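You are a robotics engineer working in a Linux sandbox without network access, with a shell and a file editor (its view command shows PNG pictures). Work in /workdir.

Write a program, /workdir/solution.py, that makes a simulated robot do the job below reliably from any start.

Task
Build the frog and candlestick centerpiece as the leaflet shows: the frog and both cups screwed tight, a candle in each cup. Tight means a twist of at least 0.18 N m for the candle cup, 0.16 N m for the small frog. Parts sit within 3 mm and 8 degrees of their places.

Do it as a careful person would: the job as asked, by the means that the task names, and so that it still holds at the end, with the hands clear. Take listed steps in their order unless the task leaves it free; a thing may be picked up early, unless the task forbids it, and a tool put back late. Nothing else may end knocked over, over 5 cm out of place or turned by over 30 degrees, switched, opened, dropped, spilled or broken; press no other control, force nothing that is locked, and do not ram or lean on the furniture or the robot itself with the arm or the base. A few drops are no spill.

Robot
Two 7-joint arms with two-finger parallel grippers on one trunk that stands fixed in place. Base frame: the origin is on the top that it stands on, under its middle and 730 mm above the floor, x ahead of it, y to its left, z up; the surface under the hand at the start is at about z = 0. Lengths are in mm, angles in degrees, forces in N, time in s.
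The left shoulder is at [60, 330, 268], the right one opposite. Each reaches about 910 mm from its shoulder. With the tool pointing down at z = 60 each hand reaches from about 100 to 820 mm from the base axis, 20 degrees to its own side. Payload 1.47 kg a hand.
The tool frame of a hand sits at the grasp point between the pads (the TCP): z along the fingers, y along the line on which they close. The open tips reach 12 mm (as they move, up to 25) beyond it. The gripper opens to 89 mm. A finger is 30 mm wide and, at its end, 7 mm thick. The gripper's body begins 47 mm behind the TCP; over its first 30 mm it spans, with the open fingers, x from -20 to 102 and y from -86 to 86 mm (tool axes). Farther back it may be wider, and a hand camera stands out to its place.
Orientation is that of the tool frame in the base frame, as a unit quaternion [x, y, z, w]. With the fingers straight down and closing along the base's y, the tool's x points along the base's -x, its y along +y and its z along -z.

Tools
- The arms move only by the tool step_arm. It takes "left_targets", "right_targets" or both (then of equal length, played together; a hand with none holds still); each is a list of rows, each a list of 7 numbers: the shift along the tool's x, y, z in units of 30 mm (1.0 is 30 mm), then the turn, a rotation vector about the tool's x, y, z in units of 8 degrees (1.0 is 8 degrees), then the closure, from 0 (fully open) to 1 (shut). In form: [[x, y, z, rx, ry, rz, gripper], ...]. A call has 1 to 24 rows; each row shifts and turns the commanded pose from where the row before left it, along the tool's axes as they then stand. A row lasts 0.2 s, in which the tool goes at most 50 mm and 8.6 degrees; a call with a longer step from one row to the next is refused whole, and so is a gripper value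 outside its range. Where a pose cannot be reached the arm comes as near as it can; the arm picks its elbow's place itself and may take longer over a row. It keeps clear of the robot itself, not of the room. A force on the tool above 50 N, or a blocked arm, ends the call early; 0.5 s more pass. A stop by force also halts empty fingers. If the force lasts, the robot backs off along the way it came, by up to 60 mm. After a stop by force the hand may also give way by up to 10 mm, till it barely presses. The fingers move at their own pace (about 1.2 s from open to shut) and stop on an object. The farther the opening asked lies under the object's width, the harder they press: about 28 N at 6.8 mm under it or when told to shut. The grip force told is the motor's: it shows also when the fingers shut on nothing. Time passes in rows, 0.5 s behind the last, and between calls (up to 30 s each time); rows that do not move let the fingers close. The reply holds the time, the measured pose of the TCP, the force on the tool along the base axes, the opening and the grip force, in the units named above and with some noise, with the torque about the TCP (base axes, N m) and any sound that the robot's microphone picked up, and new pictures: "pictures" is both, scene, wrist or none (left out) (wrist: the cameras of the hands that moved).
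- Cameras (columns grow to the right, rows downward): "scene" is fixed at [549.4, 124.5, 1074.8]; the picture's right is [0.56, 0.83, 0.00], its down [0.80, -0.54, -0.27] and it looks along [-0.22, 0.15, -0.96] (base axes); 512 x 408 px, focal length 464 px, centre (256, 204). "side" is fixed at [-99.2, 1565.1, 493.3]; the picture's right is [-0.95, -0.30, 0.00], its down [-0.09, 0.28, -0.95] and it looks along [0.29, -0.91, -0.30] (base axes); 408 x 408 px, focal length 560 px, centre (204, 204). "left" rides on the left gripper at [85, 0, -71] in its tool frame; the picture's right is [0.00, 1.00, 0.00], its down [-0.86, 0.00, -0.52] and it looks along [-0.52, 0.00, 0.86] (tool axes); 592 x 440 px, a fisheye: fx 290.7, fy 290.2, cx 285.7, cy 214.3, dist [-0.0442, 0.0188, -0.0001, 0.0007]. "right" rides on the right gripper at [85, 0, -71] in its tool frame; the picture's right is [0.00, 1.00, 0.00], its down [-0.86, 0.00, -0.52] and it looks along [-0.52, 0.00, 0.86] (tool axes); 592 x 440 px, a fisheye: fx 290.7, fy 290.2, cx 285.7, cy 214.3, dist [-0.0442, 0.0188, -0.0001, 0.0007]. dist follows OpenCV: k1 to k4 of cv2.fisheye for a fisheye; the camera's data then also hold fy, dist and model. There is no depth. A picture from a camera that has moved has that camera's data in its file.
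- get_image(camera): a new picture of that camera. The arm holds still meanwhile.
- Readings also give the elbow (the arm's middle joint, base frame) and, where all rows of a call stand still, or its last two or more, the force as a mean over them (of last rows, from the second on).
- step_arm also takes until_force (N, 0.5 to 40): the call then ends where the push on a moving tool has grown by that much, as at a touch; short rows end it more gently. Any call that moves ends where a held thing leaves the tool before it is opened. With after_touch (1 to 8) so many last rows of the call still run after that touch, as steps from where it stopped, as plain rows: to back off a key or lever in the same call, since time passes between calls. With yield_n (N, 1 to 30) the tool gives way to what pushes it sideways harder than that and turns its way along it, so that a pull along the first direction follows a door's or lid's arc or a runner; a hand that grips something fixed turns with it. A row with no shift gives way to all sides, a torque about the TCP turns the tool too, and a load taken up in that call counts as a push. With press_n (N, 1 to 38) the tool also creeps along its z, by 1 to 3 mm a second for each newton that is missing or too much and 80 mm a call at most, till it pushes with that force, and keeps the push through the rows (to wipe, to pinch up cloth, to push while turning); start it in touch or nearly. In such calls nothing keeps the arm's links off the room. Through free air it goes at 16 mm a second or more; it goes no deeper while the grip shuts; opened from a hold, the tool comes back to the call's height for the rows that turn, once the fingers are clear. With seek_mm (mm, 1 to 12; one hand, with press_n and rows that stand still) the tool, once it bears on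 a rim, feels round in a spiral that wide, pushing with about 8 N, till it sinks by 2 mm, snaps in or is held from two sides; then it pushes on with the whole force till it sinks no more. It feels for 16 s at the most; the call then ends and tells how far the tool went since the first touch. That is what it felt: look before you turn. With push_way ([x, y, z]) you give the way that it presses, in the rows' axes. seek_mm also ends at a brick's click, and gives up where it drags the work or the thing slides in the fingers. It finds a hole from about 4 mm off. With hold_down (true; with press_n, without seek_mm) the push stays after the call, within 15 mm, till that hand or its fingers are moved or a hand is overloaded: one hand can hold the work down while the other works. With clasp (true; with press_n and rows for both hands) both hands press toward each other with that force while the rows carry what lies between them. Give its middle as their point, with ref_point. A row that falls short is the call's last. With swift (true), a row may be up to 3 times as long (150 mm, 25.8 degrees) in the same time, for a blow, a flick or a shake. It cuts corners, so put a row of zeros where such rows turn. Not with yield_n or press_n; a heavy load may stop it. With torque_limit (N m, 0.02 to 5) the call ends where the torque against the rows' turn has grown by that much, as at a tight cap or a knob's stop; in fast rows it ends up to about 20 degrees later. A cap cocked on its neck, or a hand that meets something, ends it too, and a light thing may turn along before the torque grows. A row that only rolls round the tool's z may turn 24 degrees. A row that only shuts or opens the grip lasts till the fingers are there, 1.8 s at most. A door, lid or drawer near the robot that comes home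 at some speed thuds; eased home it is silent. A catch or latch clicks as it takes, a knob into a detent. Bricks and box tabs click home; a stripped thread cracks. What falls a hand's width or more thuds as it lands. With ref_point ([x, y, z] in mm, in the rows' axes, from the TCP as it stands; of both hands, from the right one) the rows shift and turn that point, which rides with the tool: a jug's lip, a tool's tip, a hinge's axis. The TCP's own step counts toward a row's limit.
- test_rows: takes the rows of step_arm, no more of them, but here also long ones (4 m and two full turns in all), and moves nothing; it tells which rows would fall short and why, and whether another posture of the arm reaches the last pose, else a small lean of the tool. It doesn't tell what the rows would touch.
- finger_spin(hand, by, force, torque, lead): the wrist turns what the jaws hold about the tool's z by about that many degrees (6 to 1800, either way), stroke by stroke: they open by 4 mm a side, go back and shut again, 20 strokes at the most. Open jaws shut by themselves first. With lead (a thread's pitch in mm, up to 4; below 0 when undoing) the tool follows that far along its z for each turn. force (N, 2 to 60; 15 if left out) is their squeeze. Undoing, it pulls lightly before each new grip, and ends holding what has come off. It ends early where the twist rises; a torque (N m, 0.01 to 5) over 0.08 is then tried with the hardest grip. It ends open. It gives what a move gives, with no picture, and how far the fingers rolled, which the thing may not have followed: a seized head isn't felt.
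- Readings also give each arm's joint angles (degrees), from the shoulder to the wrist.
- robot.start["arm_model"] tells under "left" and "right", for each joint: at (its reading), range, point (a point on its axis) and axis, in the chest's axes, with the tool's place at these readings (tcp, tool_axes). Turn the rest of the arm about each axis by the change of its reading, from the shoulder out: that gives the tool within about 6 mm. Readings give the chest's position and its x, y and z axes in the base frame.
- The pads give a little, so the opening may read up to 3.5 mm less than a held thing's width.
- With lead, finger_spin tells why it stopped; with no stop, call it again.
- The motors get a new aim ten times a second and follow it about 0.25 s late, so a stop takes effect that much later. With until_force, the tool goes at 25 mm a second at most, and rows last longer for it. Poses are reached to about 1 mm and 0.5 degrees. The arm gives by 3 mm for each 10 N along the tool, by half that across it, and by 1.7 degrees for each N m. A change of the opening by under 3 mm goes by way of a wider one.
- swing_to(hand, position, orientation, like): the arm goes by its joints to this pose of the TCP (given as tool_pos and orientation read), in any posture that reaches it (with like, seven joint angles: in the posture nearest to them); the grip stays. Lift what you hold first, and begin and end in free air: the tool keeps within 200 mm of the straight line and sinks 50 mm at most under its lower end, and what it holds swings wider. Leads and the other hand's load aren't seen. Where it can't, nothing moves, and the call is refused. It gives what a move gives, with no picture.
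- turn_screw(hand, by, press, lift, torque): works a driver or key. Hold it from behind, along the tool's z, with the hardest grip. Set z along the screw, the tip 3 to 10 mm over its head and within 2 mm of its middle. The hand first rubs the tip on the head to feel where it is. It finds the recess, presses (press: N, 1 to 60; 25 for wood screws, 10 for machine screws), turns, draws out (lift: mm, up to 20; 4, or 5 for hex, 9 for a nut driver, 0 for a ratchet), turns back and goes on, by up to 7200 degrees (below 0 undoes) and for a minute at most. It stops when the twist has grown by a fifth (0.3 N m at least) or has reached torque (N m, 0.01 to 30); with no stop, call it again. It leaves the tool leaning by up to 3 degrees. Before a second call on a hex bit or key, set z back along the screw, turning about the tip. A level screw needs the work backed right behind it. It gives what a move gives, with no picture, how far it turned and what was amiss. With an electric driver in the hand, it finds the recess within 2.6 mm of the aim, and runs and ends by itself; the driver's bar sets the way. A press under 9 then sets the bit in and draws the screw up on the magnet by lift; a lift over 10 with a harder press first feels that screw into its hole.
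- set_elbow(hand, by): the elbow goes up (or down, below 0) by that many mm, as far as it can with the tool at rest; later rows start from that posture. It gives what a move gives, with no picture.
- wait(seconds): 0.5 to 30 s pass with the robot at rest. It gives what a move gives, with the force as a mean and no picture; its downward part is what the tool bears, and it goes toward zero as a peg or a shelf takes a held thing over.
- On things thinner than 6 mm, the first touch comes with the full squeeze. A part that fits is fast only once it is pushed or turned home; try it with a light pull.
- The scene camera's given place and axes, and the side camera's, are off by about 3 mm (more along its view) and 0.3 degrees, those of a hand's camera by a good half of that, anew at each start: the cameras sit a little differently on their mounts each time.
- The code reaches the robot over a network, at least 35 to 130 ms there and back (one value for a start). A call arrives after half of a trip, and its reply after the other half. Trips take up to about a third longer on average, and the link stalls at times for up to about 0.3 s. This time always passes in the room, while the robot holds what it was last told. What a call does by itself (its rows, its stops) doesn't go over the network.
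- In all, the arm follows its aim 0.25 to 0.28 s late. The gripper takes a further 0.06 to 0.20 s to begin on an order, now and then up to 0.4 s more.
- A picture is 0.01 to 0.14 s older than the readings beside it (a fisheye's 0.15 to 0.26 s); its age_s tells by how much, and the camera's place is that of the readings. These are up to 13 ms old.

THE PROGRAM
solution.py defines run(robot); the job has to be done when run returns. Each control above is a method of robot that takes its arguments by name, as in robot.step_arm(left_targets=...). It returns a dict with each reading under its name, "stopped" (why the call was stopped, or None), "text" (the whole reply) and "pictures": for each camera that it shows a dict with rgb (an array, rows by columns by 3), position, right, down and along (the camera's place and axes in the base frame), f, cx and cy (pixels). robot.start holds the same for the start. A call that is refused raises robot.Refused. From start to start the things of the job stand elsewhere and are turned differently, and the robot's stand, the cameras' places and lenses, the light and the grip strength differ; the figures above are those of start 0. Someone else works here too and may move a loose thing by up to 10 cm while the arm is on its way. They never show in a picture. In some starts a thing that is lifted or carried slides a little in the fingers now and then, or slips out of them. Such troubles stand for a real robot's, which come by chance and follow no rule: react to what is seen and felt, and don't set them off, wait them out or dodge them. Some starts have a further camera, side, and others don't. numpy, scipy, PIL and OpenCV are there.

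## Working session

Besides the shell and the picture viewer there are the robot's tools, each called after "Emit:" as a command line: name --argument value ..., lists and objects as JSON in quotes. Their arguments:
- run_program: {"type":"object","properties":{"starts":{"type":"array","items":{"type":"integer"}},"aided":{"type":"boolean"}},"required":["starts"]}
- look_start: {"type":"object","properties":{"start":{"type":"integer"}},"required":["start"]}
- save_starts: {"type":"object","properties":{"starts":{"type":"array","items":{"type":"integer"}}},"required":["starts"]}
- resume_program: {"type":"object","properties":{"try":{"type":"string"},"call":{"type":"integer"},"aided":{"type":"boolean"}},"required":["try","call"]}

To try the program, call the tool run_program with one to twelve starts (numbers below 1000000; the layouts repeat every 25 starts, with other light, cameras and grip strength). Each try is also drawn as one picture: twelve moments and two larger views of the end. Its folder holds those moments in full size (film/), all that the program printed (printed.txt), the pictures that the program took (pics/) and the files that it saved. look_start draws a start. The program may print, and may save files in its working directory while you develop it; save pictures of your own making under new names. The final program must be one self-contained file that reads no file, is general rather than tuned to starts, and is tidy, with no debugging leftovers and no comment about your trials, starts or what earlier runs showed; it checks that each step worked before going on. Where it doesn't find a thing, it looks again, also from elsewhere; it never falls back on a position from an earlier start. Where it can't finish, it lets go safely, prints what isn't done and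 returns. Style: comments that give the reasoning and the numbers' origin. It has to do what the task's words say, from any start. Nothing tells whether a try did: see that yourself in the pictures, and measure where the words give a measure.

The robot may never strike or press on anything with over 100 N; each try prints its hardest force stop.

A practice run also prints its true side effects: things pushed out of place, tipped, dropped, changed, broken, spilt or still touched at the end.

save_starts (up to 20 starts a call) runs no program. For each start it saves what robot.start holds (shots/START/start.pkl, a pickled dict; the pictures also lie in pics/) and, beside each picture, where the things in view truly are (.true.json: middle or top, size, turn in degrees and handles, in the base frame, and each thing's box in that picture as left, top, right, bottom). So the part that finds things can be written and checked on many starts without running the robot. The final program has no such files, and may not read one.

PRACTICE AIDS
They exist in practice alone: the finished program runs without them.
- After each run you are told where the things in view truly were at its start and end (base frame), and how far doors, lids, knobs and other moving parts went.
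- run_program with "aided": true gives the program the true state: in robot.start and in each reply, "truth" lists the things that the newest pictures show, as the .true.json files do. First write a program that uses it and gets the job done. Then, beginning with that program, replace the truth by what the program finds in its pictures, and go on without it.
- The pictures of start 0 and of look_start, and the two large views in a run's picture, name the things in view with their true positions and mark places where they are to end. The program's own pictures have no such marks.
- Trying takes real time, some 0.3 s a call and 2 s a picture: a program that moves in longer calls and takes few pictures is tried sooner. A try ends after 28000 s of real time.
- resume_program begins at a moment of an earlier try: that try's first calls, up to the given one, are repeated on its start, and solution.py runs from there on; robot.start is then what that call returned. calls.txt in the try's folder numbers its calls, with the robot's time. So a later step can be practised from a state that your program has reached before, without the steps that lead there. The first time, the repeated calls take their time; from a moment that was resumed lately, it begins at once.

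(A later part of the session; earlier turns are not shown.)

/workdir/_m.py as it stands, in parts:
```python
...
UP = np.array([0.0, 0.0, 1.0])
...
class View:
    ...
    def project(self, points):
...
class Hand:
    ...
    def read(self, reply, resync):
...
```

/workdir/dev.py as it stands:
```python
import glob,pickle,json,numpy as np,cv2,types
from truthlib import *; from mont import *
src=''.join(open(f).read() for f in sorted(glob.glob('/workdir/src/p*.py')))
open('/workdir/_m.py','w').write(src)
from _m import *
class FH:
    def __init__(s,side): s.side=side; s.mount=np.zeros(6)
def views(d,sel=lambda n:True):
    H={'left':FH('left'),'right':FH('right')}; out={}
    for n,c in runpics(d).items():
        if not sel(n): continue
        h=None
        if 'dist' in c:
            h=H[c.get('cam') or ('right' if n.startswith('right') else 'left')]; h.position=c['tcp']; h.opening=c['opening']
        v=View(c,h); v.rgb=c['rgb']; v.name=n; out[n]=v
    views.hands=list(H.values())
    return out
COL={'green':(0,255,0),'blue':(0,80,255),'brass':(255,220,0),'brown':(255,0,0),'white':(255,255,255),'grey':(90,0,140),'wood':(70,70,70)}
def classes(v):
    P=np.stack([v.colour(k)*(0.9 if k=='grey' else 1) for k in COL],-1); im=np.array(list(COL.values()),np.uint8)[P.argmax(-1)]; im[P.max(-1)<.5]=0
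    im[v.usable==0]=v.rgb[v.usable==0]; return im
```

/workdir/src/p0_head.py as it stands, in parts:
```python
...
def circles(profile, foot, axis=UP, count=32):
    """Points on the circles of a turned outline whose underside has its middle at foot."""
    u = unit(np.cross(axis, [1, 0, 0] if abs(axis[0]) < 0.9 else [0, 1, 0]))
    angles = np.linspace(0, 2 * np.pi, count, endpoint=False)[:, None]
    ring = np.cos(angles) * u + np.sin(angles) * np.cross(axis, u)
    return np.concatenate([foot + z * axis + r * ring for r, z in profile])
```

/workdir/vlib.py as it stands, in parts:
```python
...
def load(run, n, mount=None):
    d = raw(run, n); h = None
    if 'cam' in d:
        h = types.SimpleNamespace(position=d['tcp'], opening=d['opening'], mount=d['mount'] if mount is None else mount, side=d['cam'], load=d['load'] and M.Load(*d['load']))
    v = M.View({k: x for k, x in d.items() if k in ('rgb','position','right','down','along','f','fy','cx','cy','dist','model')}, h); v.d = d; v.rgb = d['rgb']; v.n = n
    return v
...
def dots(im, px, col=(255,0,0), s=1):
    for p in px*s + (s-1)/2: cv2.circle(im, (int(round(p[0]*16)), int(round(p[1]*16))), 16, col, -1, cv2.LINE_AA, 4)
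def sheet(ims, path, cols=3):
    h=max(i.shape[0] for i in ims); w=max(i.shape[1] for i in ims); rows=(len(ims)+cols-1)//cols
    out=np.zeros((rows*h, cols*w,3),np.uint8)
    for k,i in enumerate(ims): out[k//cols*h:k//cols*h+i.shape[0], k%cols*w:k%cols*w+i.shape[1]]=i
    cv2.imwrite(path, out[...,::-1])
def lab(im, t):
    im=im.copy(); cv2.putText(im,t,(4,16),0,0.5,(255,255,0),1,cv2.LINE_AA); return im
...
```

Emit:
run_program --starts '[2,3,4,5,6,7,8,9,10,11,12,13]' --aided true

```text
start 2: the program ran to its end; ended at 322 s after 250 calls; force stops 0; side effects: cp frog is still touched; picture: runs/021_start2/film.png
truly, at the start (base frame, mm): three-rod base middle [346.0, 8.0, 90.0], turned -94.0 degrees; round foot middle [248.0, 291.0, 9.0], turned 36.0 degrees; ball bead middle [480.0, -278.0, 15.0], turned 70.0 degrees; vase spindle middle [250.0, 35.0, 26.0], turned -129.0 degrees; spacer ring middle [213.0, -279.0, 5.0], turned 22.0 degrees; spool spindle middle [412.0, 253.0, 15.0], turned -87.0 degrees; drip pan middle [524.0, -345.0, 6.0], turned 92.0 degrees; finial foot middle [133.0, -402.0, 9.0], turned 97.0 degrees; tapered stem middle [171.0, 94.0, 11.0], turned 5.0 degrees; finial collar middle [38.0, 128.0, 5.0], turned -15.0 degrees; finial ball middle [392.0, -231.0, 25.0], turned -154.0 degrees; round foot middle [192.0, -177.0, 9.0], turned -120.0 degrees; vase spindle middle [302.0, -268.0, 26.0], turned -35.0 degrees; ball bead middle [470.0, 239.0, 15.0], turned 142.0 degrees; drip pan middle [103.0, 53.0, 6.0], turned 14.0 degrees; short candle middle [215.0, -399.0, 44.0], turned 61.0 degrees
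truly, at the end (base frame, mm): three-rod base middle [346.0, 8.0, 90.0], turned -94.0 degrees; round foot middle [248.0, 291.0, 9.0], turned 36.0 degrees; ball bead middle [480.0, -278.0, 15.0], turned 70.0 degrees; vase spindle middle [250.0, 35.0, 26.0], turned -129.0 degrees; spacer ring middle [213.0, -279.0, 5.0], turned 22.0 degrees; spool spindle middle [412.0, 253.0, 15.0], turned -87.0 degrees; drip pan middle [524.0, -345.0, 6.0], turned 92.0 degrees; finial foot middle [347.0, 8.0, 31.0], turned -180.0 degrees; tapered stem middle [347.0, 7.0, 50.0], turned -23.0 degrees; finial collar middle [347.0, 7.0, 66.0], turned 13.0 degrees; finial ball middle [346.0, 7.0, 96.0], turned -121.0 degrees; round foot middle [192.0, -177.0, 9.0], turned -120.0 degrees; vase spindle middle [302.0, -268.0, 26.0], turned -35.0 degrees; ball bead middle [470.0, 239.0, 15.0], turned 142.0 degrees; drip pan middle [103.0, 53.0, 6.0], turned 14.0 degrees; short candle middle [215.0, -399.0, 44.0], turned 61.0 degrees
t=270 frog: out of reach; trying again
t=306 frog: out of reach; trying again
t=308 frog: out of reach; trying again
t=310 frog: out of reach; trying again
t=312 frog: out of reach; trying again
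t=315 frog: out of reach; trying again
t=317 frog: out of reach; trying again
t=319 frog: out of reach; trying again
t=322 frog: out of reach; trying again
t=322 the frog could not be put on the middle rod

start 3: the program ran to its end; ended at 556 s after 333 calls; force stops 0; side effects: cp frog is still touched; picture: runs/021_start3/film.png
truly, at the start (base frame, mm): three-rod base middle [343.0, -231.0, 90.0], turned -90.0 degrees; round foot middle [243.0, 161.0, 9.0], turned -36.0 degrees; ball bead middle [117.0, -225.0, 15.0], turned 76.0 degrees; vase spindle middle [388.0, 56.0, 26.0], turned -1.0 degrees; spacer ring middle [222.0, -361.0, 5.0], turned 127.0 degrees; spool spindle middle [433.0, -124.0, 15.0], turned 61.0 degrees; drip pan middle [581.0, -502.0, 6.0], turned -85.0 degrees; finial foot middle [136.0, -431.0, 9.0], turned 50.0 degrees; tapered stem middle [614.0, 53.0, 11.0], turned -10.0 degrees; finial collar middle [200.0, -170.0, 5.0], turned 118.0 degrees; finial ball middle [413.0, -509.0, 25.0], turned -1.0 degrees; round foot middle [404.0, -607.0, 9.0], turned -57.0 degrees; vase spindle middle [342.0, -484.0, 26.0], turned 174.0 degrees; ball bead middle [309.0, -34.0, 15.0], turned 99.0 degrees; drip pan middle [120.0, -56.0, 6.0], turned -153.0 degrees; short candle middle [522.0, -549.0, 44.0], turned -102.0 degrees
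truly, at the end (base frame, mm): three-rod base middle [344.0, -234.0, 90.0], turned -90.0 degrees; round foot middle [243.0, 161.0, 9.0], turned -36.0 degrees; ball bead middle [117.0, -225.0, 15.0], turned 76.0 degrees; vase spindle middle [388.0, 56.0, 26.0], turned -1.0 degrees; spacer ring middle [222.0, -361.0, 5.0], turned 127.0 degrees; spool spindle middle [433.0, -124.0, 15.0], turned 61.0 degrees; drip pan middle [581.0, -502.0, 6.0], turned -85.0 degrees; finial foot middle [343.0, -233.0, 31.0], turned 120.0 degrees; tapered stem middle [344.0, -234.0, 50.0], turned -98.0 degrees; finial collar middle [344.0, -233.0, 66.0], turned 88.0 degrees; finial ball middle [343.0, -234.0, 96.0], turned 37.0 degrees; round foot middle [404.0, -607.0, 9.0], turned -57.0 degrees; vase spindle middle [342.0, -484.0, 26.0], turned 174.0 degrees; ball bead middle [309.0, -34.0, 15.0], turned 99.0 degrees; drip pan middle [120.0, -56.0, 6.0], turned -153.0 degrees; short candle middle [522.0, -549.0, 44.0], turned -102.0 degrees
t=259 finial ball: the fingers did not get round the finial ball; trying again
t=265 finial ball: the finial ball is not where it was; trying again
t=309 frog: something has been moved; trying again
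t=324 frog: the fingers did not get round the frog; trying again
t=374 frog: the frog did not go on; trying again
t=403 frog: the frog did not go on; trying again
t=434 frog: the frog did not go on; trying again
t=465 frog: the frog did not go on; trying again
t=496 frog: the frog did not go on; trying again
t=526 frog: the frog did not go on; trying again
t=556 frog: the frog did not go on; trying again
t=556 the frog could not be put on the middle rod

start 4: the program ran to its end; ended at 1261 s after 686 calls; force stops 0; side effects: none; picture: runs/021_start4/film.png
truly, at the start (base frame, mm): three-rod base middle [334.0, -336.0, 90.0], turned -89.0 degrees; round foot middle [130.0, -5.0, 9.0], turned 34.0 degrees; ball bead middle [215.0, -627.0, 15.0], turned -162.0 degrees; vase spindle middle [451.0, -380.0, 26.0], turned -111.0 degrees; spacer ring middle [235.0, -328.0, 5.0], turned -92.0 degrees; spool spindle middle [430.0, -178.0, 15.0], turned -25.0 degrees; drip pan middle [440.0, -722.0, 6.0], turned -178.0 degrees; finial foot middle [118.0, -554.0, 9.0], turned 174.0 degrees; tapered stem middle [330.0, 67.0, 11.0], turned 144.0 degrees; finial collar middle [216.0, 9.0, 5.0], turned -143.0 degrees; finial ball middle [116.0, -439.0, 25.0], turned -158.0 degrees; round foot middle [200.0, -540.0, 9.0], turned -59.0 degrees; vase spindle middle [425.0, -271.0, 26.0], turned -120.0 degrees; ball bead middle [391.0, -55.0, 15.0], turned 107.0 degrees; drip pan middle [209.0, -151.0, 6.0], turned 43.0 degrees; short candle middle [409.0, -569.0, 44.0], turned -60.0 degrees
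truly, at the end (base frame, mm): three-rod base middle [330.0, -334.0, 90.0], turned -89.0 degrees; round foot middle [332.0, -439.0, 31.0], turned -16.0 degrees; ball bead middle [327.0, -229.0, 54.0], turned -82.0 degrees; vase spindle middle [332.0, -438.0, 66.0], turned -103.0 degrees; spacer ring middle [329.0, -229.0, 125.0], turned -162.0 degrees; spool spindle middle [328.0, -229.0, 145.0], turned -27.0 degrees; drip pan middle [329.0, -229.0, 165.0], turned -112.0 degrees; finial foot middle [330.0, -334.0, 30.0], turned -110.0 degrees; tapered stem middle [330.0, -333.0, 50.0], turned 86.0 degrees; finial collar middle [330.0, -333.0, 66.0], turned 150.0 degrees; finial ball middle [331.0, -334.0, 96.0], turned -96.0 degrees; round foot middle [328.0, -228.0, 31.0], turned 16.0 degrees; vase spindle middle [328.0, -229.0, 95.0], turned -102.0 degrees; ball bead middle [332.0, -439.0, 106.0], turned 46.0 degrees; drip pan middle [332.0, -439.0, 126.0], turned -29.0 degrees; short candle middle [328.0, -229.0, 228.0], turned -5.0 degrees
t=1261 done

start 5: the program ran to its end; ended at 1003 s after 630 calls; force stops 0; side effects: cp cup2 is still touched; picture: runs/021_start5/film.png
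truly, at the start (base frame, mm): three-rod base middle [361.0, 49.0, 90.0], turned -87.0 degrees; round foot middle [457.0, 410.0, 9.0], turned -6.0 degrees; ball bead middle [142.0, 157.0, 15.0], turned -102.0 degrees; vase spindle middle [256.0, 276.0, 26.0], turned -144.0 degrees; spacer ring middle [284.0, 402.0, 5.0], turned 180.0 degrees; spool spindle middle [355.0, 322.0, 15.0], turned -26.0 degrees; drip pan middle [56.0, -95.0, 6.0], turned 129.0 degrees; finial foot middle [118.0, -199.0, 9.0], turned 86.0 degrees; tapered stem middle [460.0, 243.0, 11.0], turned 15.0 degrees; finial collar middle [186.0, 283.0, 5.0], turned 157.0 degrees; finial ball middle [412.0, -254.0, 25.0], turned 149.0 degrees; round foot middle [575.0, -372.0, 9.0], turned -22.0 degrees; vase spindle middle [251.0, -201.0, 26.0], turned 121.0 degrees; ball bead middle [465.0, 14.0, 15.0], turned -132.0 degrees; drip pan middle [224.0, 61.0, 6.0], turned -23.0 degrees; short candle middle [320.0, -137.0, 44.0], turned 45.0 degrees
truly, at the end (base frame, mm): three-rod base middle [354.0, 62.0, 90.0], turned -86.0 degrees; round foot middle [347.0, 167.0, 31.0], turned -43.0 degrees; ball bead middle [361.0, -42.0, 106.0], turned -89.0 degrees; vase spindle middle [362.0, -42.0, 66.0], turned -142.0 degrees; spacer ring middle [348.0, 167.0, 125.0], turned 132.0 degrees; spool spindle middle [347.0, 167.0, 145.0], turned -50.0 degrees; drip pan middle [361.0, -43.0, 126.0], turned 128.0 degrees; finial foot middle [355.0, 62.0, 30.0], turned 70.0 degrees; tapered stem middle [355.0, 62.0, 50.0], turned -33.0 degrees; finial collar middle [355.0, 62.0, 66.0], turned 146.0 degrees; finial ball middle [354.0, 62.0, 96.0], turned 165.0 degrees; round foot middle [361.0, -44.0,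 31.0], turned 30.0 degrees; vase spindle middle [348.0, 167.0, 95.0], turned 163.0 degrees; ball bead middle [347.0, 166.0, 54.0], turned -126.0 degrees; drip pan middle [347.0, 167.0, 165.0], turned 9.0 degrees; short candle middle [320.0, -137.0, 44.0], turned 45.0 degrees
t=177 tapered stem: the tapered stem is not where it was; trying again
t=932 candle cup: something is in the way above the rod; trying again
t=941 candle cup: something is in the way above the rod; trying again
t=950 candle cup: something is in the way above the rod; trying again
t=958 candle cup: something is in the way above the rod; trying again
t=967 candle cup: something is in the way above the rod; trying again
t=976 candle cup: something is in the way above the rod; trying again
t=985 candle cup: something is in the way above the rod; trying again
t=994 candle cup: something is in the way above the rod; trying again
t=1002 candle cup: something is in the way above the rod; trying again
t=1002 the candle cup could not be put on the tall rod

start 6: the program ran to its end; ended at 1402 s after 782 calls; force stops 0; side effects: none; picture: runs/021_start6/film.png
truly, at the start (base frame, mm): three-rod base middle [338.0, -423.0, 90.0], turned -90.0 degrees; round foot middle [465.0, -67.0, 9.0], turned -19.0 degrees; ball bead middle [508.0, -716.0, 15.0], turned 127.0 degrees; vase spindle middle [446.0, -209.0, 26.0], turned -130.0 degrees; spacer ring middle [254.0, -111.0, 5.0], turned 124.0 degrees; spool spindle middle [355.0, -146.0, 15.0], turned 43.0 degrees; drip pan middle [327.0, -707.0, 6.0], turned -38.0 degrees; finial foot middle [232.0, -800.0, 9.0], turned 4.0 degrees; tapered stem middle [105.0, -201.0, 11.0], turned -43.0 degrees; finial collar middle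 [240.0, -327.0, 5.0], turned -84.0 degrees; finial ball middle [75.0, -800.0, 25.0], turned -117.0 degrees; round foot middle [79.0, -590.0, 9.0], turned 51.0 degrees; vase spindle middle [448.0, -524.0, 26.0], turned -4.0 degrees; ball bead middle [69.0, -114.0, 15.0], turned 57.0 degrees; drip pan middle [231.0, -558.0, 6.0], turned -11.0 degrees; short candle middle [364.0, -632.0, 44.0], turned -106.0 degrees
truly, at the end (base frame, mm): three-rod base middle [335.0, -419.0, 90.0], turned -89.0 degrees; round foot middle [336.0, -524.0, 31.0], turned -91.0 degrees; ball bead middle [335.0, -314.0, 54.0], turned 173.0 degrees; vase spindle middle [334.0, -314.0, 95.0], turned -143.0 degrees; spacer ring middle [335.0, -314.0, 125.0], turned 78.0 degrees; spool spindle middle [335.0, -313.0, 145.0], turned 13.0 degrees; drip pan middle [336.0, -523.0, 126.0], turned -18.0 degrees; finial foot middle [336.0, -419.0, 30.0], turned 60.0 degrees; tapered stem middle [336.0, -419.0, 50.0], turned -132.0 degrees; finial collar middle [335.0, -418.0, 66.0], turned -74.0 degrees; finial ball middle [335.0, -419.0, 96.0], turned -48.0 degrees; round foot middle [334.0, -313.0, 31.0], turned 132.0 degrees; vase spindle middle [336.0, -525.0, 66.0], turned 19.0 degrees; ball bead middle [336.0, -525.0, 106.0], turned -26.0 degrees; drip pan middle [335.0, -314.0, 165.0], turned 44.0 degrees; short candle middle [336.0, -524.0, 189.0], turned -95.0 degrees
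t=151 tapered stem: the fingers did not get round the tapered stem; trying again
t=164 tapered stem: the fingers did not get round the tapered stem; trying again
t=175 tapered stem: the fingers did not get round the tapered stem; trying again
t=188 tapered stem: the fingers did not get round the tapered stem; trying again
t=198 tapered stem: the fingers did not get round the tapered stem; trying again
t=253 finial collar: something has been moved; trying again
t=394 frog: the base is not where it was; trying again
t=1118 candle cup: something has been moved; trying again
t=1402 done

start 7: the program ran to its end; ended at 1316 s after 685 calls; force stops 0; side effects: none; picture: runs/021_start7/film.png
truly, at the start (base frame, mm): three-rod base middle [350.0, 253.0, 90.0], turned -89.0 degrees; round foot middle [133.0, 493.0, 9.0], turned 165.0 degrees; ball bead middle [278.0, -22.0, 15.0], turned 103.0 degrees; vase spindle middle [464.0, 529.0, 26.0], turned -112.0 degrees; spacer ring middle [477.0, 337.0, 5.0], turned 63.0 degrees; spool spindle middle [137.0, 613.0, 15.0], turned -98.0 degrees; drip pan middle [508.0, -62.0, 6.0], turned -127.0 degrees; finial foot middle [193.0, 29.0, 9.0], turned -134.0 degrees; tapered stem middle [252.0, 370.0, 11.0], turned 146.0 degrees; finial collar middle [479.0, 424.0, 5.0], turned 54.0 degrees; finial ball middle [365.0, 40.0, 25.0], turned -107.0 degrees; round foot middle [97.0, -33.0, 9.0], turned -47.0 degrees; vase spindle middle [484.0, 183.0, 26.0], turned -177.0 degrees; ball bead middle [184.0, 254.0, 15.0], turned -60.0 degrees; drip pan middle [273.0, 516.0, 6.0], turned 113.0 degrees; short candle middle [74.0, -107.0, 44.0], turned -153.0 degrees
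truly, at the end (base frame, mm): three-rod base middle [345.0, 256.0, 90.0], turned -87.0 degrees; round foot middle [339.0, 361.0, 31.0], turned 109.0 degrees; ball bead middle [340.0, 361.0, 54.0], turned 175.0 degrees; vase spindle middle [339.0, 361.0, 95.0], turned -140.0 degrees; spacer ring middle [339.0, 360.0, 125.0], turned 108.0 degrees; spool spindle middle [340.0, 361.0, 145.0], turned -166.0 degrees; drip pan middle [339.0, 360.0, 165.0], turned -79.0 degrees; finial foot middle [345.0, 257.0, 30.0], turned -141.0 degrees; tapered stem middle [345.0, 256.0, 50.0], turned 111.0 degrees; finial collar middle [345.0, 256.0, 66.0], turned -3.0 degrees; finial ball middle [344.0, 256.0, 96.0], turned -77.0 degrees; round foot middle [350.0, 151.0, 31.0], turned -71.0 degrees; vase spindle middle [349.0, 151.0, 66.0], turned -66.0 degrees; ball bead middle [350.0, 151.0, 106.0], turned -60.0 degrees; drip pan middle [350.0, 150.0, 126.0], turned 41.0 degrees; short candle middle [339.0, 361.0, 228.0], turned -98.0 degrees
t=138 finial foot: the base is not where it was; trying again
t=328 frog: the base is not where it was; trying again
t=1316 done

start 8: the program ran to its end; ended at 1278 s after 689 calls; force stops 0; side effects: none; picture: runs/021_start8/film.png
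truly, at the start (base frame, mm): three-rod base middle [343.0, -138.0, 90.0], turned -90.0 degrees; round foot middle [119.0, 199.0, 9.0], turned -124.0 degrees; ball bead middle [261.0, -444.0, 15.0], turned -134.0 degrees; vase spindle middle [204.0, -141.0, 26.0], turned -119.0 degrees; spacer ring middle [356.0, 118.0, 5.0], turned 81.0 degrees; spool spindle middle [234.0, 62.0, 15.0], turned 37.0 degrees; drip pan middle [236.0, -247.0, 6.0], turned -1.0 degrees; finial foot middle [199.0, -349.0, 9.0], turned -40.0 degrees; tapered stem middle [269.0, 168.0, 11.0], turned -133.0 degrees; finial collar middle [605.0, 144.0, 5.0], turned -152.0 degrees; finial ball middle [463.0, -481.0, 25.0], turned 13.0 degrees; round foot middle [72.0, -453.0, 9.0], turned 153.0 degrees; vase spindle middle [435.0, -6.0, 26.0], turned 165.0 degrees; ball bead middle [166.0, -59.0, 15.0], turned 107.0 degrees; drip pan middle [95.0, 53.0, 6.0], turned 142.0 degrees; short candle middle [347.0, -416.0, 44.0], turned 26.0 degrees
truly, at the end (base frame, mm): three-rod base middle [342.0, -139.0, 90.0], turned -90.0 degrees; round foot middle [342.0, -34.0, 31.0], turned -152.0 degrees; ball bead middle [342.0, -243.0, 106.0], turned -88.0 degrees; vase spindle middle [342.0, -34.0, 95.0], turned -94.0 degrees; spacer ring middle [342.0, -34.0, 125.0], turned 64.0 degrees; spool spindle middle [342.0, -34.0, 145.0], turned 41.0 degrees; drip pan middle [342.0, -33.0, 165.0], turned -32.0 degrees; finial foot middle [342.0, -139.0, 30.0], turned -2.0 degrees; tapered stem middle [343.0, -139.0, 50.0], turned -165.0 degrees; finial ball middle [341.0, -138.0, 96.0], turned 68.0 degrees; round foot middle [341.0, -244.0, 31.0], turned -128.0 degrees; vase spindle middle [342.0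, -243.0, 66.0], turned -155.0 degrees; ball bead middle [342.0, -34.0, 54.0], turned 132.0 degrees; drip pan middle [341.0, -244.0, 126.0], turned 94.0 degrees; short candle middle [342.0, -244.0, 189.0], turned 59.0 degrees; short candle middle [342.0, -34.0, 228.0], turned -99.0 degrees
t=469 round foot: the round foot is not where it was; trying again
t=477 round foot: the round foot is not where it was; trying again
t=1278 done

start 9: the program ran to its end; ended at 1321 s after 696 calls; force stops 0; side effects: none; picture: runs/021_start9/film.png
truly, at the start (base frame, mm): three-rod base middle [355.0, 2.0, 90.0], turned -85.0 degrees; round foot middle [142.0, 171.0, 9.0], turned -47.0 degrees; ball bead middle [474.0, -361.0, 15.0], turned -2.0 degrees; vase spindle middle [355.0, 211.0, 26.0], turned 25.0 degrees; spacer ring middle [65.0, 132.0, 5.0], turned -64.0 degrees; spool spindle middle [213.0, 138.0, 15.0], turned -163.0 degrees; drip pan middle [317.0, -361.0, 6.0], turned 31.0 degrees; finial foot middle [177.0, -380.0, 9.0], turned -108.0 degrees; tapered stem middle [210.0, 378.0, 11.0], turned -157.0 degrees; finial collar middle [192.0, 261.0, 5.0], turned -13.0 degrees; finial ball middle [45.0, -433.0, 25.0], turned 31.0 degrees; round foot middle [246.0, -125.0, 9.0], turned 23.0 degrees; vase spindle middle [321.0, -191.0, 26.0], turned 121.0 degrees; ball bead middle [104.0, -87.0, 15.0], turned -18.0 degrees; drip pan middle [96.0, 51.0, 6.0], turned -128.0 degrees; short candle middle [473.0, -299.0, 44.0], turned -33.0 degrees
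truly, at the end (base frame, mm): three-rod base middle [354.0, -8.0, 90.0], turned -87.0 degrees; round foot middle [360.0, -113.0, 31.0], turned -45.0 degrees; ball bead middle [359.0, -113.0, 106.0], turned 77.0 degrees; vase spindle middle [349.0, 97.0, 95.0], turned 23.0 degrees; spacer ring middle [349.0, 97.0, 125.0], turned -56.0 degrees; spool spindle middle [349.0, 97.0, 145.0], turned -152.0 degrees; drip pan middle [349.0, 97.0, 165.0], turned 91.0 degrees; finial foot middle [354.0, -8.0, 30.0], turned -37.0 degrees; tapered stem middle [355.0, -7.0, 50.0], turned 138.0 degrees; finial collar middle [355.0, -8.0, 66.0], turned -37.0 degrees; finial ball middle [353.0, -8.0, 96.0], turned 138.0 degrees; round foot middle [349.0, 98.0, 31.0], turned 28.0 degrees; vase spindle middle [359.0, -112.0, 66.0], turned 129.0 degrees; ball bead middle [349.0, 97.0, 54.0], turned -32.0 degrees; drip pan middle [359.0, -112.0, 126.0], turned -158.0 degrees; short candle middle [359.0, -112.0, 189.0], turned -1.0 degrees
t=248 finial ball: the finial ball is not where it was; trying again
t=254 finial ball: the finial ball is not where it was; trying again
t=1321 done

start 10: the program ran to its end; ended at 1218 s after 656 calls; force stops 0; side effects: none; picture: runs/021_start10/film.png
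truly, at the start (base frame, mm): three-rod base middle [339.0, -132.0, 90.0], turned -92.0 degrees; round foot middle [154.0, 160.0, 9.0], turned 64.0 degrees; ball bead middle [518.0, -561.0, 15.0], turned -119.0 degrees; vase spindle middle [237.0, -10.0, 26.0], turned -120.0 degrees; spacer ring middle [197.0, -169.0, 5.0], turned 29.0 degrees; spool spindle middle [425.0, -172.0, 15.0], turned -91.0 degrees; drip pan middle [228.0, -417.0, 6.0], turned -70.0 degrees; finial foot middle [187.0, -273.0, 9.0], turned 72.0 degrees; tapered stem middle [251.0, -86.0, 11.0], turned 81.0 degrees; finial collar middle [430.0, 170.0, 5.0], turned -62.0 degrees; finial ball middle [412.0, -448.0, 25.0], turned 82.0 degrees; round foot middle [84.0, -454.0, 9.0], turned -121.0 degrees; vase spindle middle [447.0, -265.0, 26.0], turned 39.0 degrees; ball bead middle [322.0, 192.0, 15.0], turned -44.0 degrees; drip pan middle [269.0, 110.0, 6.0], turned -5.0 degrees; short candle middle [297.0, -327.0, 44.0], turned -93.0 degrees
truly, at the end (base frame, mm): three-rod base middle [333.0, -138.0, 90.0], turned -93.0 degrees; round foot middle [339.0, -33.0, 31.0], turned 126.0 degrees; ball bead middle [328.0, -242.0, 106.0], turned -75.0 degrees; vase spindle middle [339.0, -33.0, 95.0], turned -136.0 degrees; spacer ring middle [340.0, -33.0, 125.0], turned 25.0 degrees; spool spindle middle [340.0, -33.0, 145.0], turned -70.0 degrees; drip pan middle [328.0, -243.0, 126.0], turned -16.0 degrees; finial foot middle [333.0, -138.0, 30.0], turned 49.0 degrees; tapered stem middle [334.0, -137.0, 50.0], turned 103.0 degrees; finial collar middle [333.0, -138.0, 66.0], turned -83.0 degrees; finial ball middle [333.0, -137.0, 96.0], turned 134.0 degrees; round foot middle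 [327.0, -243.0, 31.0], turned -3.0 degrees; vase spindle middle [327.0, -242.0, 66.0], turned 16.0 degrees; ball bead middle [340.0, -32.0, 54.0], turned -57.0 degrees; drip pan middle [340.0, -33.0, 165.0], turned -24.0 degrees; short candle middle [327.0, -243.0, 189.0], turned -83.0 degrees
t=450 round foot: None; trying again
t=1218 done

start 11: the program ran to its end; ended at 1301 s after 684 calls; force stops 0; side effects: none; picture: runs/021_start11/film.png
truly, at the start (base frame, mm): three-rod base middle [348.0, -315.0, 90.0], turned -89.0 degrees; round foot middle [144.0, -254.0, 9.0], turned 27.0 degrees; ball bead middle [172.0, -431.0, 15.0], turned 147.0 degrees; vase spindle middle [328.0, -111.0, 26.0], turned 136.0 degrees; spacer ring middle [176.0, -503.0, 5.0], turned -66.0 degrees; spool spindle middle [210.0, -127.0, 15.0], turned 109.0 degrees; drip pan middle [372.0, -618.0, 6.0], turned -9.0 degrees; finial foot middle [88.0, -485.0, 9.0], turned -12.0 degrees; tapered stem middle [110.0, -10.0, 11.0], turned -158.0 degrees; finial collar middle [235.0, -190.0, 5.0], turned -120.0 degrees; finial ball middle [457.0, -671.0, 25.0], turned -43.0 degrees; round foot middle [267.0, -632.0, 9.0], turned -88.0 degrees; vase spindle middle [180.0, -699.0, 26.0], turned 155.0 degrees; ball bead middle [437.0, -368.0, 15.0], turned -151.0 degrees; drip pan middle [247.0, -457.0, 6.0], turned -177.0 degrees; short candle middle [66.0, -752.0, 44.0], turned 9.0 degrees
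truly, at the end (base frame, mm): three-rod base middle [336.0, -307.0, 90.0], turned -90.0 degrees; round foot middle [337.0, -412.0, 31.0], turned -28.0 degrees; ball bead middle [336.0, -412.0, 106.0], turned 173.0 degrees; vase spindle middle [337.0, -413.0, 66.0], turned 65.0 degrees; spacer ring middle [335.0, -202.0, 125.0], turned 11.0 degrees; spool spindle middle [336.0, -202.0, 145.0], turned 77.0 degrees; drip pan middle [336.0, -203.0, 165.0], turned 55.0 degrees; finial foot middle [336.0, -307.0, 30.0], turned 70.0 degrees; tapered stem middle [336.0, -307.0, 50.0], turned -159.0 degrees; finial collar middle [337.0, -308.0, 66.0], turned -157.0 degrees; finial ball middle [336.0, -308.0, 96.0], turned -1.0 degrees; round foot middle [337.0, -202.0, 31.0], turned -15.0 degrees; vase spindle middle [337.0, -203.0, 95.0], turned -111.0 degrees; ball bead middle [337.0, -202.0, 54.0], turned -105.0 degrees; drip pan middle [336.0, -413.0, 126.0], turned -162.0 degrees; short candle middle [336.0, -202.0, 228.0], turned 123.0 degrees
t=1301 done

start 12: the program ran to its end; ended at 1290 s after 655 calls; force stops 0; side effects: none; picture: runs/021_start12/film.png
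truly, at the start (base frame, mm): three-rod base middle [305.0, -178.0, 90.0], turned -88.0 degrees; round foot middle [112.0, -144.0, 9.0], turned 64.0 degrees; ball bead middle [397.0, -258.0, 15.0], turned 175.0 degrees; vase spindle middle [434.0, 56.0, 26.0], turned 13.0 degrees; spacer ring middle [275.0, 37.0, 5.0], turned -8.0 degrees; spool spindle middle [504.0, 81.0, 15.0], turned 37.0 degrees; drip pan middle [59.0, -546.0, 6.0], turned -165.0 degrees; finial foot middle [280.0, -561.0, 9.0], turned -9.0 degrees; tapered stem middle [58.0, 70.0, 11.0], turned 32.0 degrees; finial collar middle [182.0, -58.0, 5.0], turned 179.0 degrees; finial ball middle [511.0, -553.0, 25.0], turned -64.0 degrees; round foot middle [199.0, -225.0, 9.0], turned 134.0 degrees; vase spindle middle [381.0, -560.0, 26.0], turned -67.0 degrees; ball bead middle [405.0, -92.0, 15.0], turned -178.0 degrees; drip pan middle [171.0, -377.0, 6.0], turned 77.0 degrees; short candle middle [484.0, -667.0, 44.0], turned 105.0 degrees
truly, at the end (base frame, mm): three-rod base middle [295.0, -177.0, 90.0], turned -90.0 degrees; round foot middle [295.0, -73.0, 31.0], turned 34.0 degrees; ball bead middle [296.0, -282.0, 106.0], turned 173.0 degrees; vase spindle middle [296.0, -72.0, 95.0], turned 10.0 degrees; spacer ring middle [295.0, -73.0, 125.0], turned -13.0 degrees; spool spindle middle [294.0, -72.0, 145.0], turned 36.0 degrees; drip pan middle [295.0, -73.0, 165.0], turned -30.0 degrees; finial foot middle [296.0, -177.0, 30.0], turned 79.0 degrees; tapered stem middle [296.0, -177.0, 50.0], turned -4.0 degrees; finial collar middle [295.0, -177.0, 66.0], turned 143.0 degrees; finial ball middle [296.0, -177.0, 96.0], turned -7.0 degrees; round foot middle [296.0, -282.0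, 31.0], turned 96.0 degrees; vase spindle middle [296.0, -282.0, 66.0], turned -11.0 degrees; ball bead middle [295.0, -72.0, 54.0], turned -169.0 degrees; drip pan middle [295.0, -283.0, 126.0], turned 111.0 degrees; short candle middle [295.0, -73.0, 228.0], turned -169.0 degrees
t=1290 done

start 13: the program ran to its end; ended at 1348 s after 691 calls; force stops 0; side effects: none; picture: runs/021_start13/film.png
truly, at the start (base frame, mm): three-rod base middle [361.0, 116.0, 90.0], turned -95.0 degrees; round foot middle [120.0, 208.0, 9.0], turned 50.0 degrees; ball bead middle [462.0, -245.0, 15.0], turned 123.0 degrees; vase spindle middle [247.0, 231.0, 26.0], turned -31.0 degrees; spacer ring middle [481.0, 82.0, 5.0], turned 177.0 degrees; spool spindle middle [358.0, 306.0, 15.0], turned 39.0 degrees; drip pan middle [310.0, -140.0, 6.0], turned 149.0 degrees; finial foot middle [213.0, -169.0, 9.0], turned -84.0 degrees; tapered stem middle [454.0, 323.0, 11.0], turned -48.0 degrees; finial collar middle [319.0, 445.0, 5.0], turned -122.0 degrees; finial ball middle [489.0, -146.0, 25.0], turned 52.0 degrees; round foot middle [80.0, -228.0, 9.0], turned -106.0 degrees; vase spindle middle [259.0, 139.0, 26.0], turned -7.0 degrees; ball bead middle [240.0, 372.0, 15.0], turned 171.0 degrees; drip pan middle [60.0, -98.0, 6.0], turned -103.0 degrees; short candle middle [191.0, -277.0, 44.0], turned 150.0 degrees
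truly, at the end (base frame, mm): three-rod base middle [357.0, 119.0, 90.0], turned -95.0 degrees; round foot middle [366.0, 224.0, 31.0], turned 70.0 degrees; ball bead middle [366.0, 224.0, 54.0], turned 159.0 degrees; vase spindle middle [366.0, 224.0, 95.0], turned -31.0 degrees; spacer ring middle [367.0, 224.0, 125.0], turned -42.0 degrees; spool spindle middle [366.0, 224.0, 145.0], turned -46.0 degrees; drip pan middle [365.0, 223.0, 165.0], turned -176.0 degrees; finial foot middle [357.0, 120.0, 30.0], turned -71.0 degrees; tapered stem middle [357.0, 119.0, 50.0], turned -88.0 degrees; finial collar middle [358.0, 119.0, 66.0], turned 179.0 degrees; finial ball middle [357.0, 119.0, 96.0], turned 64.0 degrees; round foot middle [349.0, 15.0, 31.0], turned 162.0 degrees; vase spindle middle [349.0, 15.0, 66.0], turned -18.0 degrees; ball bead middle [348.0, 15.0, 106.0], turned 110.0 degrees; drip pan middle [348.0, 15.0, 126.0], turned -100.0 degrees; short candle middle [366.0, 224.0, 228.0], turned 86.0 degrees
t=728 drip pan: the drip pan slipped out; trying again
t=1347 done
```

```bash
cd /workdir; for s in 2 3 4 5 6 7 8 9 10 11 12 13; do tail -1 runs/021_start$s/log.txt; done; echo; grep -n -m2 -B14 -A1 "PRINT frog: out of reach" runs/021_start2/log.txt | cut -c1-330
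```

```text
 250  321.7 real 730 s
 333  556.4 real 1302 s
 686 1260.6 real 3168 s
 630 1002.5 real 2129 s
 782 1401.9 real 3500 s
 685 1316.3 real 3469 s
 689 1277.8 real 3051 s
 696 1321.0 real 3445 s
 656 1218.1 real 3072 s
 684 1301.3 real 3390 s
 655 1289.8 real 3320 s
 691 1347.4 real 3380 s

194- 178  253.0     r step n=1 [345.8   7.3 269.9] F [0.  0.3 0.6] T0.00 op 69.7 0.0 q [34 -4] 
195- 179  258.2     r step n=23 [  58.9 -708.8  339.6] F [-1.   1.   0.5] T-0.03 op 69.7 0.2 q [-31   8] 
196- 180  258.2    test ['left hand would fall short: row 17, 18, 19, 20 (row 17: the arm would meet the other arm; short by 7.0 mm and 1.0 degrees; another posture of the arm reaches the last pose)']
197- 181  258.2    test ['left hand would fall short: row 18, 19, 20 (row 18: the arm would meet the other arm; short by 137.0 mm and 22.0 degrees; another posture of the arm reaches the last pose)']
198- 182  258.2    test ['left hand would fall short: row 18, 19, 20, 21 (row 18: the arm would meet the other arm; short by 10.0 mm and 2.0 degrees; another posture of the arm reaches the last pose)']
199- 183  258.2    test ['left hand would fall short: row 14, 15, 16, 17 (row 14: the arm would meet the other arm; short by 36.0 mm and 5.0 degrees; another posture of the arm reaches the last pose)']
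200- 184  258.2    test ['left hand would fall short: row 11, 12, 13 (row 11: the arm would meet the other arm; short by 123.0 mm and 16.0 degrees; another posture of the arm reaches the last pose)']
201- 185  258.2    test ['left hand would fall short: row 16, 17, 18, 19 (row 16: the arm would meet the other arm; short by 21.0 mm and 5.0 degrees; another posture of the arm reaches the last pose)']
202- 186  258.2    test ['left hand would fall short: row 11, 12, 13 (row 11: the arm would meet the other arm; short by 133.0 mm and 17.0 degrees; another posture of the arm reaches the last pose)']
203- 187  260.1     l step n=1 [ 58.6 710.1 339. ] F [0.3 0.9 0.7] T-0.02 op 88.8 0.0 q [-25  98] 
204- 188  260.9     l step n=1 [ 58.6 710.1 339. ] F [ 0.5 -0.4 -0.4] T-0.01 op 88.8 0.0 q [-25  98] 
205- 190  262.2     r step n=1 [  59.9 -709.7  339.8] F [-0.1  0.7 -0.5] T0.02 op 55.7 0.0 q [-31   8] 
206- 191  267.7     r step n=24 [203.8 -96.3 286.5] F [0.3 0.1 1.2] T0.03 op 55.7 0.1 q [ 23 -46] 
207- 192  269.9     r step n=9 [ 27.5 -86.6 272.6] F [ 0.5 -0.4  0.1] T-0.01 op 55.7 0.0 q [ 28 -71] ["right hand out of reach, approached as far as the arm can: row 8 (row 8: the arm would meet the robot's body; short by 12.0 mm and 4.0 degrees)"]
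208: 192  269.9 PRINT frog: out of reach; trying again
209- 192  269.9 >> pick frog middle 
--
227- 210  294.6     r step n=1 until_force=6 [  24.1 -141.3   29.1] F [ 0.1 -0.2 -0.3] T0.04 op 55.7 0.1 q [ 32 -53] 
228- 211  295.4     r step n=1 until_force=6 [  24.6 -142.7   27.9] F [ 0.   0.8 -0.4] T0.04 op 55.7 0.0 q [ 30 -51] 
229- 212  296.2     r step n=1 until_force=6 [  24.8 -141.5   28.2] F [ 0.5 -0.2 -0.3] T0.00 op 55.7 0.0 q [ 30 -51] 
230- 213  297.1     r step n=1 until_force=6 [  24.9 -141.6   26.9] F [ 0.2 -0.1 -0.4] T0.02 op 55.7 0.1 q [ 30 -51] 
231- 214  297.1   = still_there pic45 Part(frog [  20.8 -139.7] 0.63) -> True
232- 215  299.1     r step n=1 [  24.9 -141.7   26.8] F [-0.2 -0.5  0. ] T-0.04 op 44.9 25.2 q [ 30 -51] 
233- 215  299.1   mounts [-2.28 -0.28  1.23  0.12 -0.14  0.03] [ 0.69  2.89  0.98  0.07 -0.16 -0.08]
234- 216  300.1     r step n=1 [  24.9 -141.8   30.8] F [0.4 0.4 0.2] T0.00 op 44.9 25.6 q [ 29 -52] 
235- 217  301.7     r step n=5 [   6.7 -135.   120.2] F [ 1.1 -0.5 -1.1] T-0.02 op 44.9 25.5 q [ 24 -53] 
236- 218  303.0     r step n=4 [ -3.9 -99.4 270.3] F [ 0.  -0.2 -1.4] T0.01 op 44.9 25.1 q [ 12 -59] 
237- 218  303.0 >> set_down right[frog [ 9.1 -0.  25.6] 10.0] middle 
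238- 219  303.0    test ["right hand would fall short: row 1, 2, 3, 4, 5, 6 (row 1: the arm would meet the robot's body; short by 6.0 mm and 10.0 degrees; another posture of the arm reaches the last pose)"]
239- 221  304.5     r step n=1 [ -4.1 -99.4 269.9] F [ 0.4 -0.3  0.7] T-0.01 op 44.9 25.5 q [ 12 -59] 
240- 222  305.6     r step n=21 [ 16.6 -89.9 270.3] F [ 0.1 -0.9 -0.6] T0.00 op 44.9 25.0 q [ 12 -56] ["right hand out of reach, approached as far as the arm can: row 2 (row 2: the arm would meet the robot's body; short by 21.0 mm and 7.0 degrees)"]
241: 222  305.6 PRINT frog: out of reach; trying again
242- 222  305.6 >> set_down right[frog [ 9.1 -0.  25.6] 10.0] middle 
```

```bash
cd /workdir && awk '/do_step frog/,/PRINT frog: the frog did not go on/' runs/021_start3/log.txt | grep -v "until_force=6" | cut -c1-300; grep "first touch" runs/021_start3/log.txt | tail -7 | cut -c1-420
```

```text
 191  302.7 >> do_step frog middle (real 632)
 191  302.7 >> pick frog middle 
 193  304.2     r step n=1 [ 345.2 -233.8  270.5] F [ 1.  -0.1  0.6] T-0.01 op 56.2 0.2 q [ 6 -4] 
 194  305.6     r step n=3 [ 447.3 -208.6  269.2] F [ 0.1 -0.1  0.3] T0.00 op 56.2 0.0 q [  4 -21] 
 195  307.4     r step n=6 [ 447.3 -210.3  118.1] F [ 0.7  0.3 -0.7] T-0.01 op 56.2 0.0 q [  5 -20] 
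 195  307.4   = approach [54] -> Way(14.7 right goal [ 447.2 -210.9   25. ] yaw 37 lean 0)
 196  307.4   = locate pic47 Part(frog [ 447.2 -210.9] 0.61) 10 -> [ 452.3 -205.     0. ]
 197  309.1     r step n=4 [ 444.5 -210.9  270.7] F [0.1 1.  0. ] T0.01 op 56.2 0.0 q [  4 -21] 
 197  309.1 PRINT frog: something has been moved; trying again
 197  309.1 >> pick frog middle 
 199  310.2     r step n=1 [ 444.4 -211.   270. ] F [ 0.6  0.7 -0.4] T-0.02 op 56.2 0.0 q [  4 -21] 
 200  311.2     r step n=2 [ 450.6 -205.2  269.3] F [-0.1  0.7  0.3] T0.01 op 56.2 0.1 q [  4 -31] 
 201  313.0     r step n=6 [ 454.7 -208.   118. ] F [ 0.2 -0.6 -0.2] T0.01 op 56.2 0.2 q [  4 -31] 
 201  313.0   = approach [54] -> Way(14.5 right goal [ 452.3 -205.    25. ] yaw 48 lean 0)
 202  313.0   = locate pic48 Part(frog [ 452.3 -205. ] 0.61) 10 -> [ 451.7 -202.4    0. ]
 203  317.3     r step n=2 until_force=3 [ 451.4 -207.9   30.1] F [ 0.5 -0.4 -0.7] T0.03 op 56.2 0.1 q [  4 -29] 
 208  320.5   = still_there pic49 Part(frog [ 451.7 -202.4] 0.61) -> False
 209  322.3     r step n=5 [ 449.9 -202.2  119.3] F [-0.7  0.5 -0.2] T0.00 op 56.2 0.0 q [  4 -29] 
 210  323.7     r step n=4 [ 450.9 -200.7  268.9] F [0.4 0.  0.9] T0.00 op 56.2 0.0 q [  4 -30] 
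 210  323.7 PRINT frog: the fingers did not get round the frog; trying again
 210  323.7 >> pick frog middle 
 212  324.7     r step n=1 [ 451.4 -200.4  269.1] F [-0.5  0.2  0.2] T-0.02 op 56.2 0.0 q [  4 -30] 
 213  325.5     r step n=1 [ 451.  -198.2  269.1] F [-1.2 -0.2 -0.1] T0.01 op 56.2 0.1 q [  4 -30] 
 214  327.3     r step n=6 [ 449.8 -200.6  118.3] F [ 0.1 -0.6 -0.2] T0.02 op 56.2 0.1 q [  5 -30] 
 214  327.3   = approach [54] -> Way(14.5 right goal [ 451.7 -202.4   25. ] yaw 48 lean 0)
 215  327.3   = locate pic50 Part(frog [ 451.7 -202.4] 0.61) 10 -> [ 450.9 -200.8    0. ]
 216  331.6     r step n=2 until_force=3 [ 450.2 -200.5   31.4] F [0. 0. 0.] T0.02 op 56.2 0.0 q [  4 -28] 
 221  334.8   = still_there pic51 Part(frog [ 450.9 -200.8] 0.61) -> True
 222  336.9     r step n=1 [ 452.  -200.5   24.9] F [0.3 1.3 1.4] T0.00 op 40.4 27.0 q [  4 -28] 
 222  336.9   mounts [0.36 0.71 0.74 0.04 0.13 0.02] [-0.07 -0.04  1.97 -0.03 -0.03 -0.02]
 223  337.8     r step n=1 [ 450.1 -200.3   29.1] F [-0.8 -0.1 -0.7] T0.00 op 40.4 26.7 q [  5 -28] 
 224  339.4     r step n=5 [ 451.3 -203.4  119.6] F [-0.4 -0.7 -1.4] T-0.05 op 40.4 27.0 q [  5 -30] 
 225  340.8     r step n=4 [ 449.1 -202.7  270. ] F [ 0.6 -0.3 -1.7] T0.00 op 40.4 27.7 q [  5 -31] 
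 225  340.8 >> fit right[frog [-1.  -0.  24.9] 0.0] (Way(13.3 right goal [ 343.1 -233.1  145.9] yaw 119 lean 0), Way(13.2 right goal [ 343.  -233.2  145.9] yaw 129 lean 0), Way(13.0 right goal [ 342.8 -233.3  145.9] yaw 139 lean 0)) middle 
 227  341.7     r step n=1 [ 449.5 -202.3  270.5] F [ 0.2 -0.8 -0.5] T-0.01 op 40.4 26.4 q [  5 -31] 
 228  344.4     r step n=10 [ 341.6 -232.3  269.9] F [0.  0.2 0.2] T-0.03 op 40.4 27.2 q [ -5 -97] 
 229  345.8     r step n=4 [ 341.1 -233.1  213.2] F [ 0.4 -0.3  0.1] T0.02 op 40.4 26.9 q [ -5 -97] 
 229  345.8   = approach (Way(13.3 right goal [ 343.1 -233.1  145.9] yaw 119 lean 0), Way(13.2 right goal [ 343.  -233.2  145.9] yaw 129 lean 0), Way(13.0 right goal [ 342.8 -233.3  145.9] yaw 139 lean 0)) -> Way(13.3 right goal [ 343.1 -233.1  145.9] yaw 119 lean 0)
 230  345.8   = measure_load right[frog [-1.  -0.  24.9] 0.0] pic52 -> ([ 2.1  4.6 -7.2], 0.33)
 230  345.8   = track pic52 True Base([ 343.4 -233.5] 89.87) 0.69 ['three-rod base [344.0, -234.0, 90.0] yaw -90.0 tilt 0']
 231  348.8     r step n=2 until_force=3 [ 342.1 -233.9  163.4] F [ 0.4  0.8 -0.3] T0.03 op 40.4 27.3 q [ -6 -97] 
 232  349.6     r step n=1 until_force=3 [ 342.5 -232.1  158.3] F [ 1.  -0.4 -0.3] T0.02 op 40.4 26.9 q [ -6 -97] 
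 233  350.4     r step n=1 until_force=3 [ 342.7 -232.1  157.3] F [-0.3 -0.2 -0.5] T0.00 op 40.4 26.6 q [ -5 -96] 
 234  351.1     r step n=1 until_force=3 [ 343.2 -231.6  156.8] F [-0.4  0.8 -0.5] T0.02 op 40.4 27.0 q [ -6 -97] 
 235  351.9     r step n=1 until_force=3 [ 343.8 -232.8  156.7] F [ 0.1 -0.3 -1.3] T0.03 op 40.4 26.8 q [ -6 -97] 
 236  351.9   = measure_load right[frog [-1.  -0.  24.9] 0.0] pic53 -> ([ 2.8  3.9 -3.4], 0.41)
 236  351.9   = track pic53 True Base([ 343.6 -233.5] 89.71) 0.66 ['three-rod base [344.0, -234.0, 90.0] yaw -90.0 tilt 0']
 237  353.6     r step n=7 until_force=3 [ 343.5 -232.8  154.4] F [0.3 1.  0.8] T-0.01 op 40.4 26.8 q [ -6 -97] ["stopped in row 3 (right hand): the force on the tool changed by as much as was asked; the commanded pose now lies on the row's line, as far along as the tool got"]
 237  353.6 >> feel right[frog [-1.  -0.  24.9] 0.0] 5 
 238  370.8     r step n=3 press_n=5 seek_mm=5 push_way=3 [ 347.4 -228.5  154.2] F [-1.9  1.7  5.1] T-0.03 op 40.4 27.0 q [ -6 -97] ['the right tool went since the first touch: [3.5, 4.3, -0.2]']
 239  371.5     r step n=1 [ 346.4 -228.9  162.1] F [-0.4 -0.2 -0.7] T0.03 op 40.4 27.0 q [ -6 -97] 
 240  372.7     r step n=3 [ 341.6 -233.8  211. ] F [-0.1 -0.3  0.1] T-0.01 op 40.4 26.2 q [ -6 -97] 
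 241  373.7     r step n=2 [ 342.  -232.5  266.9] F [ 0.4  1.9 -0.4] T0.01 op 40.4 27.1 q [ -5 -97] 
 241  373.7 PRINT frog: the frog did not go on; trying again
 238  370.8     r step n=3 press_n=5 seek_mm=5 push_way=3 [ 347.4 -228.5  154.2] F [-1.9  1.7  5.1] T-0.03 op 40.4 27.0 q [ -6 -97] ['the right tool went since the first touch: [3.5, 4.3, -0.2]']
 252  400.0     r step n=3 press_n=5 seek_mm=5 push_way=3 [ 340.4 -229.9  154.3] F [-1.4 -2.3  5.2] T-0.04 op 40.4 26.3 q [ -6 -96] ['the right tool went since the first touch: [-4.4, 2.9, 0.0]']
 268  430.8     r step n=3 press_n=5 seek_mm=5 push_way=3 [ 339.  -229.6  154. ] F [-1.5 -3.3  5.9] T-0.01 op 39.9 26.4 q [ -6 -96] ['the right tool went since the first touch: [-4.4, 2.5, 0.3]']
 284  461.9     r step n=3 press_n=5 seek_mm=5 push_way=3 [ 345.7 -228.   153.8] F [-0.8  1.   5.2] T0.00 op 39.9 26.0 q [ -7 -96] ['the right tool went since the first touch: [2.6, 4.4, 0.1]']
 300  493.0     r step n=3 press_n=5 seek_mm=5 push_way=3 [ 346.3 -228.9  153.6] F [-0.6  1.   3.3] T-0.02 op 39.9 26.0 q [ -8 -96] ['the right tool went since the first touch: [2.6, 4.7, 0.1]']
 314  522.5     r step n=3 press_n=5 seek_mm=5 push_way=3 [ 338.5 -232.8  153.9] F [ 0.2 -2.6  5. ] T0.03 op 39.9 26.4 q [ -8 -95] ['the right tool went since the first touch: [-5.6, -0.1, 0.2]']
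 330  553.4     r step n=3 press_n=5 seek_mm=5 push_way=3 [ 339.9 -228.2  153.8] F [-1.5 -1.5  4.6] T-0.03 op 39.9 25.6 q [ -8 -95] ['the right tool went since the first touch: [-3.5, 4.2, 0.4]']
```

```bash
cd /workdir && cat > t_frogpics.py <<'E'
from vlib import *
import sys
ims=[]
for run in sorted(os.path.basename(r) for r in glob.glob('runs/02[01]_*')) if (os:=__import__('os')) else []:
    L=open('runs/%s/log.txt'%run).read()
    m=list(re.finditer(r'locate pic(\d+) Part\(frog .*?\) 10 -> \[\s*(\S+)\s+(\S+)',L))[-1]
    n=int(m[1]); foot=np.array([float(m[2]),float(m[3]),0])
    for k in (n,n+1):
        v=load(run,k); c=v.project(foot+25*UP); h=55 if k==n else 95
        im=cv2.getRectSubPix(v.rgb,(2*h,2*h),tuple(c)); im=cv2.resize(im,(260,260),interpolation=cv2.INTER_CUBIC)
        im=np.clip(255*(im/255.)**0.7,0,255).astype(np.uint8)
        dots(im,(v.project(circles([(20,0)],foot))-c)*130/h+130,(255,0,0)); ims.append(lab(im,run[4:]+' %d'%k))
sheet(ims,'view/s.png',6)
E
python3 t_frogpics.py
```

```text
(no output)
```

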